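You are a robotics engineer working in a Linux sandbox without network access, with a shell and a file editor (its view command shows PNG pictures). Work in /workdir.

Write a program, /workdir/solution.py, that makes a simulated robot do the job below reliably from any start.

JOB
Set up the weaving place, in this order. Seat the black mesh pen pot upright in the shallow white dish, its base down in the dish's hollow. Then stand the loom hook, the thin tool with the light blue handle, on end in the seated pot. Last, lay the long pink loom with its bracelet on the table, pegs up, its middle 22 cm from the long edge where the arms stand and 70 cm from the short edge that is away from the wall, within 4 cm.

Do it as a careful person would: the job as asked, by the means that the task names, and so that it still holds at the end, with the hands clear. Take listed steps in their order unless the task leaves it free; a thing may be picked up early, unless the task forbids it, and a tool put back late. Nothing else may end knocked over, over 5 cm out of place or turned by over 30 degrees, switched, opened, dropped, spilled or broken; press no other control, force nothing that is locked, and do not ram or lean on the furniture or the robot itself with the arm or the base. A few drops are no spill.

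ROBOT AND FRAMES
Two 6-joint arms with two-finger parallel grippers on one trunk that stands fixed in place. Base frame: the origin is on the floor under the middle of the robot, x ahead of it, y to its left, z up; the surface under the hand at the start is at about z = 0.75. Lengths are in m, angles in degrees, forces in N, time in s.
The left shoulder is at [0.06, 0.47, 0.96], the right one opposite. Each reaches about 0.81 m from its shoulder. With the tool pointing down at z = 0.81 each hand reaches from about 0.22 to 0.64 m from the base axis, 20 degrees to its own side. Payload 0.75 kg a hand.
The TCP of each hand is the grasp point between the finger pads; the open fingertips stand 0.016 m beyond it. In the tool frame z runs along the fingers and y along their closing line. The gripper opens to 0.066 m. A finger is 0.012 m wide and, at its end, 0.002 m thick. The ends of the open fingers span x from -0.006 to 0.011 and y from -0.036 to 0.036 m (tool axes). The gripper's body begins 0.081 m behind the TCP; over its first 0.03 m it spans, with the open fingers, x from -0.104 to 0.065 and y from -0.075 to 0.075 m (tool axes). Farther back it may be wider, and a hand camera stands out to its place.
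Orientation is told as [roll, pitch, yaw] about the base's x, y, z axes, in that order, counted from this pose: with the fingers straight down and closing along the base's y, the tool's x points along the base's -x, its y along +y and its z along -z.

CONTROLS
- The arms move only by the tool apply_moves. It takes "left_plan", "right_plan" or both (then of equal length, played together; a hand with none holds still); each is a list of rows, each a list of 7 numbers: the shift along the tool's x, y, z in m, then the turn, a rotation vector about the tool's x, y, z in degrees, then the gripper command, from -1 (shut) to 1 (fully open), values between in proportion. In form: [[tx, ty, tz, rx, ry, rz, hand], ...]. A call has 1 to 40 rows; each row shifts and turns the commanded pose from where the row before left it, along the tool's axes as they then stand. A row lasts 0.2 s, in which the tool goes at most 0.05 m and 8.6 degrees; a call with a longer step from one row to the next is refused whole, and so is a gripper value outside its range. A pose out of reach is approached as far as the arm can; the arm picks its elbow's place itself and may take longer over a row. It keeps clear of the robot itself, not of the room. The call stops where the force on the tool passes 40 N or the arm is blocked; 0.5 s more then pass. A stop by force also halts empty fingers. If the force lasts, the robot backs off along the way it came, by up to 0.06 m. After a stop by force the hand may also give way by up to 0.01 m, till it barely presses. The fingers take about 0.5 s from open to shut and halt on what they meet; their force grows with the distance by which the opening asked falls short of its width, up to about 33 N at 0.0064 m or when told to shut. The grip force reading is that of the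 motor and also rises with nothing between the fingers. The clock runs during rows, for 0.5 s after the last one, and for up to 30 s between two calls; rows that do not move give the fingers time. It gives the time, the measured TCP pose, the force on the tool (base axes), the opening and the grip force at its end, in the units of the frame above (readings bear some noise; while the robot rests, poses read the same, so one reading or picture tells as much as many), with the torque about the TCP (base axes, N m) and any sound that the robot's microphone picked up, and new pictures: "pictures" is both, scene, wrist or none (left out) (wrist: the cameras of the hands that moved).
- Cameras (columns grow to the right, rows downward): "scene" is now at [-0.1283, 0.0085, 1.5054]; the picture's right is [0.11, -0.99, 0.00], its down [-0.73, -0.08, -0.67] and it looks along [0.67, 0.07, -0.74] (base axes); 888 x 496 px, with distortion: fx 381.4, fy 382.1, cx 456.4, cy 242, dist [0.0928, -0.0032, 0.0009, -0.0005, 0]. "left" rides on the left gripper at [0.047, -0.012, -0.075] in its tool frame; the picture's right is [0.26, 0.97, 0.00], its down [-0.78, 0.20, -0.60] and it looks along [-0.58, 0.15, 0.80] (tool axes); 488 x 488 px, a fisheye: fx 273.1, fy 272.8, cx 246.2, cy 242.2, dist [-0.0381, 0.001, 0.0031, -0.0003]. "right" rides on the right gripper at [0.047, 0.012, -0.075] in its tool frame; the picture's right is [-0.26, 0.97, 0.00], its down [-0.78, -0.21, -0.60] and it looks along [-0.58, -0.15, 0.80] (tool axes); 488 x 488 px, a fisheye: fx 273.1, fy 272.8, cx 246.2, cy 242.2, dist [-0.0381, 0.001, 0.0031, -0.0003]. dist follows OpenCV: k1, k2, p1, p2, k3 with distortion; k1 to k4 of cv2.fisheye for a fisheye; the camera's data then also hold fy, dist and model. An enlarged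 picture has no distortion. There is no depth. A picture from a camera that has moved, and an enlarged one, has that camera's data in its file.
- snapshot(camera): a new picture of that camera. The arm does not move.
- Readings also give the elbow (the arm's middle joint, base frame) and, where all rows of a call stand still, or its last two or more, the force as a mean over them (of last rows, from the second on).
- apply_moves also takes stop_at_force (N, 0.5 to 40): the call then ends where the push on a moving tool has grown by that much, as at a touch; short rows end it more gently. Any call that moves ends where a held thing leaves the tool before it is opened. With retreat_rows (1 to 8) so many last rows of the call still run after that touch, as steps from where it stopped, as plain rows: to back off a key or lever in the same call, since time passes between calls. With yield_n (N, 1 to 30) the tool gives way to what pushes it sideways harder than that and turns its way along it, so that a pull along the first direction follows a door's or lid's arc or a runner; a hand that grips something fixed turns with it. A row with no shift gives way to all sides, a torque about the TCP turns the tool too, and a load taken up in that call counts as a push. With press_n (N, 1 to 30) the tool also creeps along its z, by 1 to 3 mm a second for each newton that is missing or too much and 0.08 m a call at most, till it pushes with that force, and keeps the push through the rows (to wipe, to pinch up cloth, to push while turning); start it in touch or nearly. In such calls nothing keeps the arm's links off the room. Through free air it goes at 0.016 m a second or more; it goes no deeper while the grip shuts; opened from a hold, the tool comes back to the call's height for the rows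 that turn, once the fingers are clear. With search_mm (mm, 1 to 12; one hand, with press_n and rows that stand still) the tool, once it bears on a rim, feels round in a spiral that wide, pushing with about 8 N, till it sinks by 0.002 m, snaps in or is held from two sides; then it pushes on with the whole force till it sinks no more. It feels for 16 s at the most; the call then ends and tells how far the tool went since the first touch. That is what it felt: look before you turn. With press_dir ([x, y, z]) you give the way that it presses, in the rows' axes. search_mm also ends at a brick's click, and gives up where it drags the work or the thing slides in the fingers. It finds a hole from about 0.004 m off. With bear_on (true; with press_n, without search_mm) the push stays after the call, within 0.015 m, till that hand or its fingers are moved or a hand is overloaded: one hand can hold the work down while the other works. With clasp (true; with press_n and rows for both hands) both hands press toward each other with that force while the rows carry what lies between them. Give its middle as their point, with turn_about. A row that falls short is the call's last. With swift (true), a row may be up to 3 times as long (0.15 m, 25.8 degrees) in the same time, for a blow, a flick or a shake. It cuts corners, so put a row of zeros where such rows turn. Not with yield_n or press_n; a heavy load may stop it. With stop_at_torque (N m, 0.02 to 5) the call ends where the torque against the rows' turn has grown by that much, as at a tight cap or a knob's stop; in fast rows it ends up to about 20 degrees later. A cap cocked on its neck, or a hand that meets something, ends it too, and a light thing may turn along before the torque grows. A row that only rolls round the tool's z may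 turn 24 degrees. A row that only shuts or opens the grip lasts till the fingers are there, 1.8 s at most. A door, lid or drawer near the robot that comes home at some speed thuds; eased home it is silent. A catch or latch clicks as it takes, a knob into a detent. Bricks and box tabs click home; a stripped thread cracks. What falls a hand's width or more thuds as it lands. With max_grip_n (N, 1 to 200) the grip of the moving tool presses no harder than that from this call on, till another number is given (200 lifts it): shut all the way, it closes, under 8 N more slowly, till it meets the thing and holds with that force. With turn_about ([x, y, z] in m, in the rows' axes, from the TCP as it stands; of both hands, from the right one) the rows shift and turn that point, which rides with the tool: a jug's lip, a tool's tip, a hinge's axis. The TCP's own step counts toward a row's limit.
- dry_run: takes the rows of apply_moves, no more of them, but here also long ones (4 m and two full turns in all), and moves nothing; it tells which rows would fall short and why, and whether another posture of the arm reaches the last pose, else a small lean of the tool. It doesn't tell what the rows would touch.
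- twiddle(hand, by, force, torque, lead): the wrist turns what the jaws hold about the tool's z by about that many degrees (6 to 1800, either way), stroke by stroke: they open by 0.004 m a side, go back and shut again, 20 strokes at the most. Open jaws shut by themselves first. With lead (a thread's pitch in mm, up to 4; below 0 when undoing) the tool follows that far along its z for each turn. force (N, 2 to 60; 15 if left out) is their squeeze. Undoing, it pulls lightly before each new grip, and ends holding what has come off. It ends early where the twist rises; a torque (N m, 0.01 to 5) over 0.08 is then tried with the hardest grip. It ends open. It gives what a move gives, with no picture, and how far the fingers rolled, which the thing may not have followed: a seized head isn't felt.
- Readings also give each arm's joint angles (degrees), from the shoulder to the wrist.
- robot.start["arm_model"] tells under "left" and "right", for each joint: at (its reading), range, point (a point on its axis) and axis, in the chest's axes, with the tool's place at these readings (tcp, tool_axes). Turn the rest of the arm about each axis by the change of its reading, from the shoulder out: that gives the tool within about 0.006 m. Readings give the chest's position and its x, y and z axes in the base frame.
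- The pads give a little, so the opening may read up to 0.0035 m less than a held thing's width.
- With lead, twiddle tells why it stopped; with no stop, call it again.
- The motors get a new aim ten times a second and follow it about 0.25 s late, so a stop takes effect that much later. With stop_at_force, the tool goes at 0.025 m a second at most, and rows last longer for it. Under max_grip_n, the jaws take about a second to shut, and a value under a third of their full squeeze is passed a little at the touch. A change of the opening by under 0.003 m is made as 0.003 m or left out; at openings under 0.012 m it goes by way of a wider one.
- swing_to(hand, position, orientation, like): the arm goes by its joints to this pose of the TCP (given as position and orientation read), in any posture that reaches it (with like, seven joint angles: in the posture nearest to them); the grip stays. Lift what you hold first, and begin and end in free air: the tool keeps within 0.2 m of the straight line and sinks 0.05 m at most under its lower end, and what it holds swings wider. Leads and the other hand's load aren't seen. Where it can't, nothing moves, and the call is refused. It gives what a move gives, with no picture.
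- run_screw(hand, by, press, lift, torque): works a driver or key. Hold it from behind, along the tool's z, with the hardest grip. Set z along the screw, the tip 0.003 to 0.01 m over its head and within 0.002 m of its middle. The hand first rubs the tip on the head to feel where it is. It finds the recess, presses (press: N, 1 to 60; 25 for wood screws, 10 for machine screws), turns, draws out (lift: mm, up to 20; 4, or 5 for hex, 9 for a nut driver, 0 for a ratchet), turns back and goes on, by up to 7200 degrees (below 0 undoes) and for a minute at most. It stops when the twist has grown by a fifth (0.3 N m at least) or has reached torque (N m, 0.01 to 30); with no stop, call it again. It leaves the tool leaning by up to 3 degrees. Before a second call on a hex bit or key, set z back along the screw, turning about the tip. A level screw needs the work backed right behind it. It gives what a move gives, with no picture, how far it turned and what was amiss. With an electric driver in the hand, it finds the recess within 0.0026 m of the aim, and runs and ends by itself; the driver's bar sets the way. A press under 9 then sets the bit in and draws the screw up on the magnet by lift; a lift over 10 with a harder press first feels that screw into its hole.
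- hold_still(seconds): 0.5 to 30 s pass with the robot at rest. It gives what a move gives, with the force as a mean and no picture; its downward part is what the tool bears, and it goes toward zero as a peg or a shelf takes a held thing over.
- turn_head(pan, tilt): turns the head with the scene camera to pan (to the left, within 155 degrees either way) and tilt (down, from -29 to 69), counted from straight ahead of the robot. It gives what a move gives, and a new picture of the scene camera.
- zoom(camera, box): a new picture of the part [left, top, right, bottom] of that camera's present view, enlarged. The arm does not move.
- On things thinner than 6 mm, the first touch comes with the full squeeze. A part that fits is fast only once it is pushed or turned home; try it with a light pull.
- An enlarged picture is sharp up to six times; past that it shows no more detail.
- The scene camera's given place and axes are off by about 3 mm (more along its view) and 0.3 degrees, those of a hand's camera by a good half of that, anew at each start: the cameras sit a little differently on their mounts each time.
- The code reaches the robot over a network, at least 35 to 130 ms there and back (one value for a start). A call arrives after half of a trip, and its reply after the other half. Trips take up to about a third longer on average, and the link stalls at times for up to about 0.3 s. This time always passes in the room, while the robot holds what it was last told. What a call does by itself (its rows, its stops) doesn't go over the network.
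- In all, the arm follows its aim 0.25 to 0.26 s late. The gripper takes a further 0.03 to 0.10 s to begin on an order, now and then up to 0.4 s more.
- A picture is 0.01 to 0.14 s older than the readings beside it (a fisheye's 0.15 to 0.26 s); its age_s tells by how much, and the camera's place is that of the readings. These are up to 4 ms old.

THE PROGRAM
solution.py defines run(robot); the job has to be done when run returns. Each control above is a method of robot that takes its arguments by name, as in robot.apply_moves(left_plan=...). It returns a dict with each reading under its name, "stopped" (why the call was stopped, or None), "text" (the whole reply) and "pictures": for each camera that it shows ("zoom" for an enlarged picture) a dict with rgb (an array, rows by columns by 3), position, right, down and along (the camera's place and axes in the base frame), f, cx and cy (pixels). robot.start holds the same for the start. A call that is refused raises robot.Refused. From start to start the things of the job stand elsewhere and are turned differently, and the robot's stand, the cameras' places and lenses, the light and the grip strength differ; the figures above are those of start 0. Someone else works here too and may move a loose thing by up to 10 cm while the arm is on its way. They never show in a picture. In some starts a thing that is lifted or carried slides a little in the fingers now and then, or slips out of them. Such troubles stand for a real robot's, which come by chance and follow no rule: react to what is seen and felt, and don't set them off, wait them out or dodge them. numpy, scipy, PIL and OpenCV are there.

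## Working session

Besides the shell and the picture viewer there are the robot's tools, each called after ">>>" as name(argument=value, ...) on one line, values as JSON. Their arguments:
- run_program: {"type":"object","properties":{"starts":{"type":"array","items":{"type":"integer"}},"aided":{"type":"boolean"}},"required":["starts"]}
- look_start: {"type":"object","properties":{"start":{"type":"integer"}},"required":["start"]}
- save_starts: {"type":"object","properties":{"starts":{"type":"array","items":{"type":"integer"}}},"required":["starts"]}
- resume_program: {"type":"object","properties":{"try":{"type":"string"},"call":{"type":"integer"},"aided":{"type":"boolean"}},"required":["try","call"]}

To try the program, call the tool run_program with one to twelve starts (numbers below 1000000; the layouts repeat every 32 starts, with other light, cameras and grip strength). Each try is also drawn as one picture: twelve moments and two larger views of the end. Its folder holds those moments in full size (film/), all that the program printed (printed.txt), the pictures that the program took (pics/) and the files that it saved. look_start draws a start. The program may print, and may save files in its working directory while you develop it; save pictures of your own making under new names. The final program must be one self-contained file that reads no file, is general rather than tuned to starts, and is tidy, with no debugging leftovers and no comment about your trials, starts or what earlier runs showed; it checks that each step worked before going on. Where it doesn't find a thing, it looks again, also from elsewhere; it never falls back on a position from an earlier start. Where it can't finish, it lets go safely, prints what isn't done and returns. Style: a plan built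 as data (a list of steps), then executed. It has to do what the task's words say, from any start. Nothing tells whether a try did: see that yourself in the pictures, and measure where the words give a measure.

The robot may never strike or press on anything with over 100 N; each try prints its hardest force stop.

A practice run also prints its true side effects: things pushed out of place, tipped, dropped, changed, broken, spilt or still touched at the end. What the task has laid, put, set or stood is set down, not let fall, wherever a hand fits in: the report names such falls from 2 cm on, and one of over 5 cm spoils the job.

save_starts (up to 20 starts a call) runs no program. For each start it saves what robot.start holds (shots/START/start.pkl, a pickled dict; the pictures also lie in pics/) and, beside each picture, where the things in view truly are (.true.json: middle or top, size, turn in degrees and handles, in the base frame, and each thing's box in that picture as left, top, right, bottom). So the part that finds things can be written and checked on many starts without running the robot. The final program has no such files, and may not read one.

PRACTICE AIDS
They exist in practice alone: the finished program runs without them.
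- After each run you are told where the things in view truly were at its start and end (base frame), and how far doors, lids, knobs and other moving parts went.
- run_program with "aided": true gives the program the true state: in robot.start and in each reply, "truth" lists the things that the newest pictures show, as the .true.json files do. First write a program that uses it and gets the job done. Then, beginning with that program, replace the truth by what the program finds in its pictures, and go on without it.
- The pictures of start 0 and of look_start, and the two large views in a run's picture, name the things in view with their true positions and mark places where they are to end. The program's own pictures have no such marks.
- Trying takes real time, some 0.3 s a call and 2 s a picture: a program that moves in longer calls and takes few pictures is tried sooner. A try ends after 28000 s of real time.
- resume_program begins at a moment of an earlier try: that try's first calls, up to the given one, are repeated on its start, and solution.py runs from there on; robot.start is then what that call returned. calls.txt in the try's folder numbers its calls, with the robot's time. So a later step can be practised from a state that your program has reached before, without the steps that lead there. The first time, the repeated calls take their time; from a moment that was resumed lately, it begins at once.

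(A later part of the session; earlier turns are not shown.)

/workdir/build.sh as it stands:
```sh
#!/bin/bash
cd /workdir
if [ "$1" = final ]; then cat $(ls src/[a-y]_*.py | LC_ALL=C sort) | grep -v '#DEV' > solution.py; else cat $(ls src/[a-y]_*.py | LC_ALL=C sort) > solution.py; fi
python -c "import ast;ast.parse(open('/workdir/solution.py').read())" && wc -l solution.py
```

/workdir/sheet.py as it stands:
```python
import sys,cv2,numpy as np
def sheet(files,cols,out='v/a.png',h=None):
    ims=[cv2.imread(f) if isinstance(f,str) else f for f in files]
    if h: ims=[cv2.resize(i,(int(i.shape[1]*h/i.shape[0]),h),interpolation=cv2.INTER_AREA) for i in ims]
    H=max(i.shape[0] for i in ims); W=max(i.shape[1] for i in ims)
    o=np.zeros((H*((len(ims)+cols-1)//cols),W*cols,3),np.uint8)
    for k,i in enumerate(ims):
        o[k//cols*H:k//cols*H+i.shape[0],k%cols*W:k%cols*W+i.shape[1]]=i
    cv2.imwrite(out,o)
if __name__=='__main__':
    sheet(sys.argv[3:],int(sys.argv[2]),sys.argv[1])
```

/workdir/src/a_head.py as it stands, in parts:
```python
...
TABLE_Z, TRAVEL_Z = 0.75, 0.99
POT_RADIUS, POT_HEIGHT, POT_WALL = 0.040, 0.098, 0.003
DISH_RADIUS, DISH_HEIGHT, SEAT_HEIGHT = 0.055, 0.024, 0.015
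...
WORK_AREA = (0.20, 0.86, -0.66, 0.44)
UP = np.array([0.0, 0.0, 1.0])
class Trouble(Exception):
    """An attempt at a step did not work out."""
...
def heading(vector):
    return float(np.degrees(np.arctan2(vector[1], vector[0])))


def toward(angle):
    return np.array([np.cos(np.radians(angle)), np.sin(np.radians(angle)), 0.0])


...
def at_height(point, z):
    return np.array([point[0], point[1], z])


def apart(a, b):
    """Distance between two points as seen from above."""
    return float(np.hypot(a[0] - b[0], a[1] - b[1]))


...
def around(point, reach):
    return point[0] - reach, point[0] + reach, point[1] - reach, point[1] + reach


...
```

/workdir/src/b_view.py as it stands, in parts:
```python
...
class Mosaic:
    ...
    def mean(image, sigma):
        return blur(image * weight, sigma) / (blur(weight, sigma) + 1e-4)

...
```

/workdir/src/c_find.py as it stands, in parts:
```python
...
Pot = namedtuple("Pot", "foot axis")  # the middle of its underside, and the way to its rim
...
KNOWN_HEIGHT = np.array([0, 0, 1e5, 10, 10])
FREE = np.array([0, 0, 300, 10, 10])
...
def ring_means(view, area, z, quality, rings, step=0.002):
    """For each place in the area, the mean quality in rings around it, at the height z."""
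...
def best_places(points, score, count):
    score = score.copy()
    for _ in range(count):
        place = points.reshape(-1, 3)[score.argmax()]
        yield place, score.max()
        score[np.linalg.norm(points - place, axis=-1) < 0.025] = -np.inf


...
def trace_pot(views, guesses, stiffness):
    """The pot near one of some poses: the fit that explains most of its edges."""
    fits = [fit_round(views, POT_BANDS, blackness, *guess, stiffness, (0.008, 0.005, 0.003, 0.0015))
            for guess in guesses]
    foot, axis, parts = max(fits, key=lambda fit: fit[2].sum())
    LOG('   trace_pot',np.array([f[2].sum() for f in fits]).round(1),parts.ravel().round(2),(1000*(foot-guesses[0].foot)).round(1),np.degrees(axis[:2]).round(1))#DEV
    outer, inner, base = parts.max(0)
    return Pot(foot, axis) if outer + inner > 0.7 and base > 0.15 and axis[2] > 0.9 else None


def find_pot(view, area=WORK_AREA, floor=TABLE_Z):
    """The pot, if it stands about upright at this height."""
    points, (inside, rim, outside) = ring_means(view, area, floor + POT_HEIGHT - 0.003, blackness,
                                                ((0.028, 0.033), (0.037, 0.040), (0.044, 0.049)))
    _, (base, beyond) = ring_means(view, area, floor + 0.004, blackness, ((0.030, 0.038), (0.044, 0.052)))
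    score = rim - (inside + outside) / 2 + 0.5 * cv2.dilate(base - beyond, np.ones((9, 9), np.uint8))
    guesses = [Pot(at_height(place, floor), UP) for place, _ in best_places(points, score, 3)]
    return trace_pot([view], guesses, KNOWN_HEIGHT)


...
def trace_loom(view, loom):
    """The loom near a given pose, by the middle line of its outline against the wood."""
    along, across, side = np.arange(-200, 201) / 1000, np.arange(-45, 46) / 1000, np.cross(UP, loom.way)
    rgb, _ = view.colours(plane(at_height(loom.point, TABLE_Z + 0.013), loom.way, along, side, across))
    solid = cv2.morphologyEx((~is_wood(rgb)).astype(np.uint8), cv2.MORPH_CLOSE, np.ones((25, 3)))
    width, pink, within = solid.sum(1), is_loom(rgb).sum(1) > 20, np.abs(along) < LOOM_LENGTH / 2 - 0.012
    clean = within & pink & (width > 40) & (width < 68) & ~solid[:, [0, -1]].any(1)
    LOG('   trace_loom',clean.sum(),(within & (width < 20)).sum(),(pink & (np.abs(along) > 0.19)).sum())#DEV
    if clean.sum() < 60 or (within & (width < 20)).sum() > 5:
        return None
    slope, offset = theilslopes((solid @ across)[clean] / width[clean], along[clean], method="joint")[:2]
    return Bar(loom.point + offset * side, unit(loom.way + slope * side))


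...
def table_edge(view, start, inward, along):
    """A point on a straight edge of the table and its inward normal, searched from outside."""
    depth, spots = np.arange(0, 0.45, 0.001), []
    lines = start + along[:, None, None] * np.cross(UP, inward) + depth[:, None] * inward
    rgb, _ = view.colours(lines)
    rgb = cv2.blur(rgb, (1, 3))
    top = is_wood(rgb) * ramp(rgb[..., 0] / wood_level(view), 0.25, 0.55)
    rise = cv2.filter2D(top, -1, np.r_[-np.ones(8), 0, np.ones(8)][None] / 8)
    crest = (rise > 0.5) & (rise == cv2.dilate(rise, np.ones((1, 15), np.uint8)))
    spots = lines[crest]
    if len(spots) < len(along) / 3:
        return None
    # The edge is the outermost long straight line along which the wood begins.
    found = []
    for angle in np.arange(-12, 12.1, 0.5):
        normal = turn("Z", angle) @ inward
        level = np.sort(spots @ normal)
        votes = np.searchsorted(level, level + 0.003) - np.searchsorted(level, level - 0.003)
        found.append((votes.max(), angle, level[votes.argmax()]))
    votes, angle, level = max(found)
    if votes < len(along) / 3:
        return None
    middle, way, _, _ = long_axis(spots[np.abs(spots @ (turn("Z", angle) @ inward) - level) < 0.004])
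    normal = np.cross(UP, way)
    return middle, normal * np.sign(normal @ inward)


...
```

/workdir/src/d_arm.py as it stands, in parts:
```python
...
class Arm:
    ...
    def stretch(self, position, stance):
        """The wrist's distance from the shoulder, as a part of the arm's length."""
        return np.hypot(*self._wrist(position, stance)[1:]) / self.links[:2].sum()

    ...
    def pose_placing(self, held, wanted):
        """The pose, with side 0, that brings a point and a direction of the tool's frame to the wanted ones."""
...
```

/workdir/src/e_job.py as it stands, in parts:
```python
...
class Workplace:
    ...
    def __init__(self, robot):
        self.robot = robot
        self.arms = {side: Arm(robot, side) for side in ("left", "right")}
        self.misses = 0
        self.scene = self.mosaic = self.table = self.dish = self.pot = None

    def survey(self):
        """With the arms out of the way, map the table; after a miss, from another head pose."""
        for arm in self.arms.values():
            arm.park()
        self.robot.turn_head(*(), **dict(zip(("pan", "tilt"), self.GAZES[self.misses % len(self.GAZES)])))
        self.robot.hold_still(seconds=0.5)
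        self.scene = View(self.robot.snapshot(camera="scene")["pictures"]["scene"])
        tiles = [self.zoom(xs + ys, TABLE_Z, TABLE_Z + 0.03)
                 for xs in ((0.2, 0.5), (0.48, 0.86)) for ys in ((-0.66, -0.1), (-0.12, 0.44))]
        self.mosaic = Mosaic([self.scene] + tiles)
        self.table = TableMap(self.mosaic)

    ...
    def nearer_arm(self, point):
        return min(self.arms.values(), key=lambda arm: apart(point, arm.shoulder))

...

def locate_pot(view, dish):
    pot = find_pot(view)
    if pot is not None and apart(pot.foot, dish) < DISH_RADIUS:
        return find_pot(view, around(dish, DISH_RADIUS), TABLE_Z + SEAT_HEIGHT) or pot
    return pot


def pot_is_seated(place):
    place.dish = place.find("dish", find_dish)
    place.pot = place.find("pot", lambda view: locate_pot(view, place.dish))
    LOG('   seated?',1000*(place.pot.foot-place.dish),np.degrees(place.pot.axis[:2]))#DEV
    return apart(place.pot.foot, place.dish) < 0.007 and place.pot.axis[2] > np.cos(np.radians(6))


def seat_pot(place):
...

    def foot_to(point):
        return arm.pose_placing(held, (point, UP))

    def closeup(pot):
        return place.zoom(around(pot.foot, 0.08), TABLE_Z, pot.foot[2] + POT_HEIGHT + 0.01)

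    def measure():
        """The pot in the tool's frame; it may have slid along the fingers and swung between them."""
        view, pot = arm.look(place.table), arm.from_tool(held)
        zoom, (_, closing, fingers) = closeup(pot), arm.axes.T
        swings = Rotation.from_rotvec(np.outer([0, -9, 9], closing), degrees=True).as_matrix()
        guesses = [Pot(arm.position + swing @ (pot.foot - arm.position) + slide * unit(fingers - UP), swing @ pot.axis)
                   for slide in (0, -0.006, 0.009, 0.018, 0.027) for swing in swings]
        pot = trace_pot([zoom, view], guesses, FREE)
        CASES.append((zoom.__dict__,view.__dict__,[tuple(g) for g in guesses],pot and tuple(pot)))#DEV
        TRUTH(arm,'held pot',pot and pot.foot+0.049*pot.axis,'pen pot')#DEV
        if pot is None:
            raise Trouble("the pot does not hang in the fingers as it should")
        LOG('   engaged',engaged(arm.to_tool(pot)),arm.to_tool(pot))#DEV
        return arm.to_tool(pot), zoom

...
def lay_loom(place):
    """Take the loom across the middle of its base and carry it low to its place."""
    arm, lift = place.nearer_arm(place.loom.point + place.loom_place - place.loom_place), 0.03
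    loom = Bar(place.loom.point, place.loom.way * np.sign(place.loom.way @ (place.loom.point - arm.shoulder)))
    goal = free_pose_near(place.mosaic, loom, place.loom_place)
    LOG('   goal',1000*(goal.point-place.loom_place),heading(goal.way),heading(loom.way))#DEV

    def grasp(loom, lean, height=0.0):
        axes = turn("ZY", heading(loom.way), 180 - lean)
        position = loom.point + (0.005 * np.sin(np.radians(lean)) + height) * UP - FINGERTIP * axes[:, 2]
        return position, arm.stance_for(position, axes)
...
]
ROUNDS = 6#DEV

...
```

```bash
cd /workdir && cat runs/011_start5/log.txt | cut -c1-260 | head -70; cat dev.py; ls runs/011_start0 runs/011_start0/pics | head -80
```

```text
   dish fits [np.float64(0.96), np.float64(0.22), np.float64(0.18)]
   trace_pot [2.  0.4 0.5] [0.56 0.65 0.81] [ 1.8 -0.5  0. ] [-1.2  0.4]
   seated? [153.326  68.296   0.   ] [-1.215  0.408]
Going to seat the pen pot in the dish.
   move 11.3 left [0.471 0.129 0.99 ] [31.2  0.   0.9] err [-1.4  2.1 -1.9] [-0.2 -0.   0.2] open 0.034
   move 13.3 left [0.543 0.069 0.921] [31.2  0.   0.9] err [-0.9 -0.2 -2.8] [-0.2  0.1 -0.1] open 0.034
   look left True [0. 0. 0.] [0. 0. 0.]
   trace_pot [4.4] [0.83 0.96 0.6  0.78 0.88 0.36] [-0.6  0.6  0.3] [ 0.1 -0.1]
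   move 16.4 left [0.545 0.068 0.886] [29.5  0.   3.8] err [-3.  -1.4 -3.2] [-0.2 -0.2 -0.3] open 0.034
   look left True [6.015 6.859 4.342] [ 1.479 -0.304 -1.194]
   trace_pot [4.2] [0.74 0.89 0.46 0.67 0.82 0.58] [ 0.2 -0.   0.4] [-0.2 -0.1]
   move 19.2 left [0.545 0.068 0.87 ] [29.8  0.   4.1] err [-1.6 -1.5 -3.5] [-0.2 -0.2 -0.1] open 0.034
   move 20.8 left [0.545 0.068 0.84 ] [29.8  0.   4.1] err [-0.2  0.1 -2. ] [-0.3 -0.1  0.3] open 0.034
   move 22.1 left [0.545 0.068 0.832] [29.8  0.   4.1] err [ 0.4  0.4 -1.5] [-0.   0.1 -0.4] open 0.034
   closed 0.007 26.6
   move 25.7 left [0.547 0.071 0.877] [29.7  0.   3.7] err [-1.2  1.2 -2. ] [-0.2  0.2  0.1] open 0.006
   look left True [6.273 6.714 4.36 ] [ 1.41  -0.254 -1.292]
   trace_pot [3.5 3.4 3.4 3.4 3.4 3.4 2.9 1.5 3.1 1.5 1.3 0.7 0.9 0.9 0.9] [0.44 0.57 0.78 0.46 0.46 0.75] [-5.   1.7  4.3] [2.6 4.8]
   TRUTH held pot est-true [ 6.2 -1.3 -3.5] tilt 6 yaw 78.0 [0.798, 0.906]
   engaged 0.035 Pot(foot=array([ 0.041, -0.043,  0.063]), axis=array([-0.476,  0.091, -0.874]))
   move 35.1 left [0.552 0.057 0.876] [28.5  0.  14.8] err [ 0.3  0.8 -3.2] [-0.1 -0.   0.2] open 0.006
   move 38.3 left [ 0.402 -0.021  0.876] [28.5  0.  14.8] err [-0.9  0.3 -4.4] [-0.4  0.1 -0.1] open 0.006
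   look left True [5.734 6.926 3.76 ] [ 1.429 -0.422 -1.339]
   trace_pot [2.1 2.1 2.  2.2 2.1 2.  2.1 2.3 2.1 1.  2.1 1.2 0.7 0.7 0.8] [0.28 0.43 0.54 0.24 0.28 0.5 ] [-0.3 -0.3  0.4] [-0.9 -0.5]
   TRUTH held pot est-true [ 5.  -3.2 -0.3] tilt 1 yaw 53.0 [0.794, 0.893]
   engaged 0.036 Pot(foot=array([ 0.041, -0.043,  0.063]), axis=array([-0.472,  0.073, -0.879]))
   dish fits [np.float64(0.78)]
   dish [-0.248 -0.113 -0.   ]
   move 46.5 left [ 0.403 -0.019  0.858] [28.1  0.  12.3] err [-1.2  1.5 -2.3] [-0.2 -0.1 -0.1] open 0.006
   look left True [4.809 7.502 4.237] [ 1.158 -0.388 -1.392]
   trace_pot [2.2 2.1 2.1 2.1 2.1 2.1 2.2 2.2 2.2 1.  2.1 0.8 0.8 0.8 0.8] [0.32 0.35 0.36 0.33 0.31 0.57] [-0.1 -0.6  0. ] [ 0.1 -0.1]
Trouble: the pot does not hang in the fingers as it should
   move 56.1 left [0.552 0.057 0.876] [28.5  0.  14.8] err [-0.3 -0.1 -2.9] [-0.3 -0.   0.3] open 0.006
   move 57.7 left [0.552 0.057 0.829] [28.5  0.  14.8] err [ 2.3 -1.1  1. ] [ 0.  -0.1  0. ] open 0.006
   move 62.3 left [0.516 0.088 0.99 ] [28.5  0.  14.8] err [ 1.4 -2.1  2.4] [ 0.3 -0.1 -0.3] open 0.03
   dish fits [np.float64(0.93), np.float64(0.19), np.float64(0.18)]
   trace_pot [2.  0.4 0.5] [0.6  0.65 0.74] [ 2.4 -0.4  0. ] [-1.2  0.5]
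   seated? [155.732  66.464   0.   ] [-1.173  0.522]
Going to seat the pen pot in the dish.
   move 73.2 left [0.474 0.127 0.99 ] [30.8  0.   4.2] err [-1.6 -0.3 -2.7] [-0.1 -0.2  0.1] open 0.034
   move 75.2 left [0.547 0.067 0.921] [30.8  0.   4.2] err [-1.6 -1.2 -0.1] [-0.   0.  -0.1] open 0.034
   look left True [4.446 7.348 4.528] [ 1.167 -0.355 -1.445]
   trace_pot [4.4] [0.72 0.85 0.51 0.9  0.99 0.4 ] [-0.5  0.5  0.4] [ 0.1 -0.1]
   move 78.4 left [0.548 0.066 0.886] [29.5  0.   3.7] err [-1.  -1.  -0.7] [ 0.1  0.  -0.1] open 0.034
   look left True [6.156 6.548 4.591] [ 1.475 -0.237 -1.189]
   trace_pot [0.8] [0.11 0.21 0.   0.24 0.12 0.07] [ 8.7 14.6 -5.4] [ 3.6 -9.2]
Trouble: the pot is no longer where it was
   move 82.7 left [0.524 0.085 0.99 ] [29.5  0.   3.7] err [ 0.3 -1.5  0.4] [ 0.3 -0.1  0.1] open 0.034
   dish fits [np.float64(0.93), np.float64(0.21), np.float64(0.19)]
   trace_pot [2.1 0.4 0.5] [0.61 0.72 0.74] [2.6 0.2 0. ] [-1.2  0.5]
   seated? [183.99    9.113   0.   ] [-1.178  0.548]
Going to seat the pen pot in the dish.
   move 94.0 right [ 0.497 -0.111  0.99 ] [37.5  0.  -1.9] err [-0.  -2.7  0.4] [-0.3 -0.2 -0.3] open 0.034
   move 96.2 right [ 0.574 -0.048  0.922] [37.5  0.  -1.9] err [-1.9 -1.7 -0.8] [-0.2 -0.  -0.1] open 0.034
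   look right True [0. 0. 0.] [0. 0. 0.]
   trace_pot [3.8] [0.68 0.92 0.67 0.64 0.53 0.35] [-1.1 -0.3  1. ] [-0.1  0.3]
   move 99.2 right [ 0.574 -0.049  0.887] [35.1  0.  -3.1] err [-0.8 -1.9 -1.4] [-0.1  0.  -0.3] open 0.034
   look right True [ 2.82  -3.788  3.746] [ 0.296 -1.751  3.109]
   trace_pot [3.8] [0.54 0.9  0.65 0.62 0.72 0.4 ] [-0.3 -0.   0. ] [0.1 0.4]
   move 102.0 right [ 0.574 -0.049  0.871] [34.8  0.  -3.1] err [ 0.1 -0.7 -0.3] [ 0.  -0.1 -0.4] open 0.034
   move 103.6 right [ 0.574 -0.049  0.84 ] [34.8  0.  -3.1] err [-0.3 -0.2 -0.9] [-0.1 -0.1 -0.3] open 0.034
   move 105.0 right [ 0.574 -0.049  0.832] [34.8  0.  -3.1] err [-0.1  0.3  0.2] [ 0.1 -0.  -0.2] open 0.034
   closed 0.008 26.0
   move 108.6 right [ 0.573 -0.05   0.879] [35.3  0.  -2.8] err [-0.9  0.  -2.5] [-0.2 -0.1 -0. ] open 0.008
   look right True [ 2.551 -3.803  3.44 ] [ 0.261 -1.847  3.075]
   trace_pot [3.2 3.2 3.2 3.3 3.  3.1 3.2 3.1 3.2 1.6 2.9 0.9 1.  1.  0.9] [0.51 0.56 0.88 0.4  0.42 0.5 ] [-4.9 -2.2  2.6] [ 0.3 -1.7]
   TRUTH held pot est-true [ 6.3 -4.4 -1.4] tilt 3 yaw 78.0 [0.798, 0.9]
   engaged 0.033 Pot(foot=array([0.051, 0.039, 0.06 ]), axis=array([-0.588, -0.028, -0.808]))
   move 116.2 right [ 0.578 -0.044  0.877] [34.3  0.  -5.4] err [-1.1 -0.5 -2.1] [-0.5 -0.  -0. ] open 0.008
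   move 119.6 right [ 0.4   -0.046  0.876] [34.3  0.  -5.4] err [-0.5 -2.  -2.9] [-0.8 -0.1 -0.4] open 0.007
import pickle,glob,sys,numpy as np,cv2,os,json
np.set_printoptions(suppress=True,precision=3,linewidth=200)
src=''.join(open(f).read() for f in sorted(glob.glob('/workdir/src/[a-y]_*.py')))
exec(src)
print=builtins.print
LOG=lambda *a:None
from sheet import sheet
def mk(d):
    v=View.__new__(View); v.__dict__.update(d); return v
def data():
    for f in sorted(glob.glob('/workdir/runs/00[67]*/data.pkl')):
        D=pickle.load(open(f,'rb')); D['survey']=[mk(v) for v in D['survey']]; D['wrist']=[(t,mk(v),p,a) for t,v,p,a in D['wrist']]
        yield f.split('/')[-2],D
def loadpic(f):
    d=json.load(open(f.replace('.png','.json'))); d['rgb']=cv2.imread(f)[:,:,::-1]; return View(d)
def show(rgb): return np.ascontiguousarray(rgb[::-1,::-1,::-1])
runs/011_start0:
calls.txt
cases.pkl
film
film.png
leads.pkl
log.txt
pics
printed.txt
solution.py

runs/011_start0/pics:
000_left.json
000_left.png
000_right.json
000_right.png
000_scene.json
000_scene.png
003_scene.json
003_scene.png
005_scene.json
005_scene.png
006_zoom.json
006_zoom.png
007_zoom.json
007_zoom.png
008_zoom.json
008_zoom.png
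009_zoom.json
009_zoom.png
013_right.json
013_right.png
014_zoom.json
014_zoom.png
017_right.json
017_right.png
018_zoom.json
018_zoom.png
025_right.json
025_right.png
026_zoom.json
026_zoom.png
028_scene.json
028_scene.png
041_scene.json
041_scene.png
043_scene.json
043_scene.png
044_zoom.json
044_zoom.png
045_zoom.json
045_zoom.png
046_zoom.json
046_zoom.png
047_zoom.json
047_zoom.png
051_right.json
051_right.png
052_zoom.json
052_zoom.png
055_right.json
055_right.png
056_zoom.json
056_zoom.png
063_right.json
063_right.png
064_zoom.json
064_zoom.png
066_scene.json
066_scene.png
080_scene.json
080_scene.png
082_scene.json
082_scene.png
083_zoom.json
083_zoom.png
084_zoom.json
084_zoom.png
085_zoom.json
085_zoom.png
```

```bash
cd /workdir && python - <<'EOF'
import re
def sub(f,a,b,n=1):
    s=open(f).read(); assert s.count(a)>=1,(f,a); open(f,'w').write(s.replace(a,b) if n==0 else s.replace(a,b,n))
c='src/c_find.py'; d='src/d_arm.py'; e='src/e_job.py'
sub(c,'''    outer, inner, base = parts.max(0)
    return Pot(foot, axis) if outer + inner > 0.7 and base > 0.15 and axis[2] > 0.9 else None
''','''    return Pot(foot, axis) if parts.mean() > 0.29 and parts.max(0).min() > 0.15 and axis[2] > 0.85 else None
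''')
sub(c,'''def find_pot(view, area=WORK_AREA, floor=TABLE_Z):
    """The pot, if it stands about upright at this height."""
    points, (inside, rim, outside) = ring_means(view, area, floor + POT_HEIGHT - 0.003, blackness,
                                                ((0.028, 0.033), (0.037, 0.040), (0.044, 0.049)))
    _, (base, beyond) = ring_means(view, area, floor + 0.004, blackness, ((0.030, 0.038), (0.044, 0.052)))
    score = rim - (inside + outside) / 2 + 0.5 * cv2.dilate(base - beyond, np.ones((9, 9), np.uint8))
    guesses = [Pot(at_height(place, floor), UP) for place, _ in best_places(points, score, 3)]
    return trace_pot([view], guesses, KNOWN_HEIGHT)
''','''def find_pot(view, dish):
    """The pot, if it stands about upright on the table or on the dish."""
    guesses = []
    for area, floor in ((WORK_AREA, TABLE_Z), (around(dish, DISH_RADIUS), TABLE_Z + SEAT_HEIGHT)):
        points, (inside, rim, outside) = ring_means(view, area, floor + POT_HEIGHT - 0.003, blackness,
                                                    ((0.028, 0.033), (0.037, 0.040), (0.044, 0.049)))
        _, (base, beyond) = ring_means(view, area, floor + 0.004, blackness, ((0.030, 0.038), (0.044, 0.052)))
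        score = rim - (inside + outside) / 2 + 0.5 * cv2.dilate(base - beyond, np.ones((9, 9), np.uint8))
        guesses += [Pot(at_height(place, floor), UP) for place, _ in best_places(points, score, 2)]
    return trace_pot([view], guesses, KNOWN_HEIGHT)
''')
sub(c,'''    depth, spots = np.arange(0, 0.45, 0.001), []
''','''    depth = np.arange(0, 0.45, 0.001)
''')
sub(c,'''    if clean.sum() < 60 or (within & (width < 20)).sum() > 5:''','''    if clean.sum() < 60 or (within & (width < 20)).sum() > 5 or (pink & (np.abs(along) > 0.19)).sum() > 5:''')
sub(e,'''def locate_pot(view, dish):
    pot = find_pot(view)
    if pot is not None and apart(pot.foot, dish) < DISH_RADIUS:
        return find_pot(view, around(dish, DISH_RADIUS), TABLE_Z + SEAT_HEIGHT) or pot
    return pot


''','')
sub(e,'locate_pot(view, place.dish)','find_pot(view, place.dish)')
sub(e,'''    def foot_to(point):
        return arm.pose_placing(held, (point, UP))
''','''    def foot_to(point):
        """The pose that holds the pot at a point, as upright as the arm's reach allows."""
        inward = toward(heading(arm.shoulder - point))
        for lean in np.radians(np.arange(0, 30, 2)):
            axis = np.cos(lean) * UP + np.sin(lean) * inward
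            pose = arm.pose_placing(held, (point + POT_RADIUS * np.sin(lean) * UP, axis))
            if arm.stretch(*pose) < 0.93:
                break
        return pose
''')
sub(e,'''        self.robot.turn_head(*(), **dict(zip(("pan", "tilt"), self.GAZES[self.misses % len(self.GAZES)])))
''','''        pan, tilt = self.GAZES[self.misses % len(self.GAZES)]
        self.robot.turn_head(pan=pan, tilt=tilt)
''')
sub(e,'self.scene = self.mosaic = self.table = self.dish = self.pot = None','self.scene = self.mosaic = self.table = None\n        self.dish = self.pot = self.loom = self.loom_place = None')
sub(e,'place.nearer_arm(place.loom.point + place.loom_place - place.loom_place)','place.nearer_arm(place.loom.point)')
sub(e,'ROUNDS = 6#DEV','ROUNDS = 12')
sub(e,'''        if pot is None:
            raise Trouble("the pot does not hang''','''        if pot is None:
            raise Trouble("the pot does not hang''')
EOF
./build.sh && grep -n "" runs/011_start0/printed.txt | head -20; head -c 1500 runs/011_start0/calls.txt
```

```text
1125 solution.py
1:Trouble: a place is out of the right arm's reach
2:Trouble: the right arm stopped: stopped in row 3 (right hand): the force on the tool passed its limit at 40 N (the readings are from after the stop); the commanded pose is now the measured one
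3:Trouble: the right arm stopped: stopped in row 3 (right hand): the force on the tool passed its limit at 40 N (the readings are from after the stop); the commanded pose is now the measured one
4:Trouble: the right arm stopped: stopped in row 3 (right hand): the force on the tool passed its limit at 40 N (the readings are from after the stop); the commanded pose is now the measured one
5:Trouble: the right arm stopped: stopped in row 3 (right hand): the force on the tool passed its limit at 40 N (the readings are from after the stop); the commanded pose is now the measured one
6:Not done: stand the loom hook in the pot.
7:Not done: lay the loom in its place.
1 2.0 s swing_to
2 3.6 s swing_to
3 4.8 s turn_head
4 5.9 s hold_still
5 6.0 s snapshot
6 6.2 s zoom
7 6.3 s zoom
8 6.4 s zoom
9 6.5 s zoom
10 12.5 s apply_moves
11 14.7 s apply_moves
12 15.5 s apply_moves
13 16.1 s zoom
14 17.7 s apply_moves
15 18.5 s apply_moves
16 19.1 s zoom
17 20.5 s apply_moves
18 22.1 s apply_moves
19 23.6 s apply_moves
20 25.2 s apply_moves
21 27.4 s apply_moves
22 28.2 s apply_moves
23 28.8 s zoom
24 36.9 s snapshot
25 38.4 s swing_to
26 40.0 s apply_moves
27 41.6 s apply_moves
28 42.5 s swing_to
29 43.6 s apply_moves
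30 44.4 s swing_to
31 45.6 s apply_moves
32 46.4 s swing_to
33 49.1 s apply_moves
34 50.9 s swing_to
35 52.0 s turn_head
36 53.1 s hold_still
37 53.2 s snapshot
38 53.4 s zoom
39 53.5 s zoom
40 53.6 s zoom
41 53.8 s zoom
42 60.1 s apply_moves
43 62.3 s apply_moves
44 63.1 s apply_moves
45 63.8 s zoom
46 65.4 s apply_moves
47 66.2 s apply_moves
48 66.8 s zoom
49 68.2 s apply_moves
50 69.8 s apply_moves
51 71.3 s apply_moves
52 72.9 s apply_moves
53 75.1 s apply_moves
54 76.0 s apply_moves
55 76.6 s zoom
56 82.2 s snapshot
57 84.6 s apply_moves
58 85.7 s apply_moves
59 87.2 s apply_moves
60 89.0 s apply_moves
61 90.6 s apply_moves
62 91.4 s swing_to
63 92.6 s apply_moves
64 93.4 s swing_to
65 96.2 s apply_moves
66 98.1 s swing_to
67 99.2 s turn_head
68 100.3 s hold_still
69 100.4 s snapshot
70 100.6 s zoom
71 100.7 s zoom
72 100.8 s zoom
73 101.0 s zoom
74 106.9 s apply_moves
75 109.4 s apply_moves
76 110.2 s apply_moves
77 110.8 s zoom
7
```

```bash
cd /workdir && python - <<'EOF'
def sub(f,a,b,n=1):
    s=open(f).read(); assert s.count(a)>=1,(f,a); open(f,'w').write(s.replace(a,b) if n==0 else s.replace(a,b,n))
c='src/c_find.py'; d='src/d_arm.py'; e='src/e_job.py'
sub(c,"parts.mean() > 0.29 and parts.max(0).min() > 0.15 and","parts.mean() > 0.3 and parts.mean(1).min() > 0.25 and")
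sub(e,"pot = trace_pot([zoom, view], guesses, FREE)\n        CASES","pot = trace_pot([zoom, view], guesses[:3], FREE) or trace_pot([zoom, view], guesses[3:], FREE)\n        CASES")
EOF
./build.sh
```

```text
1125 solution.py
```

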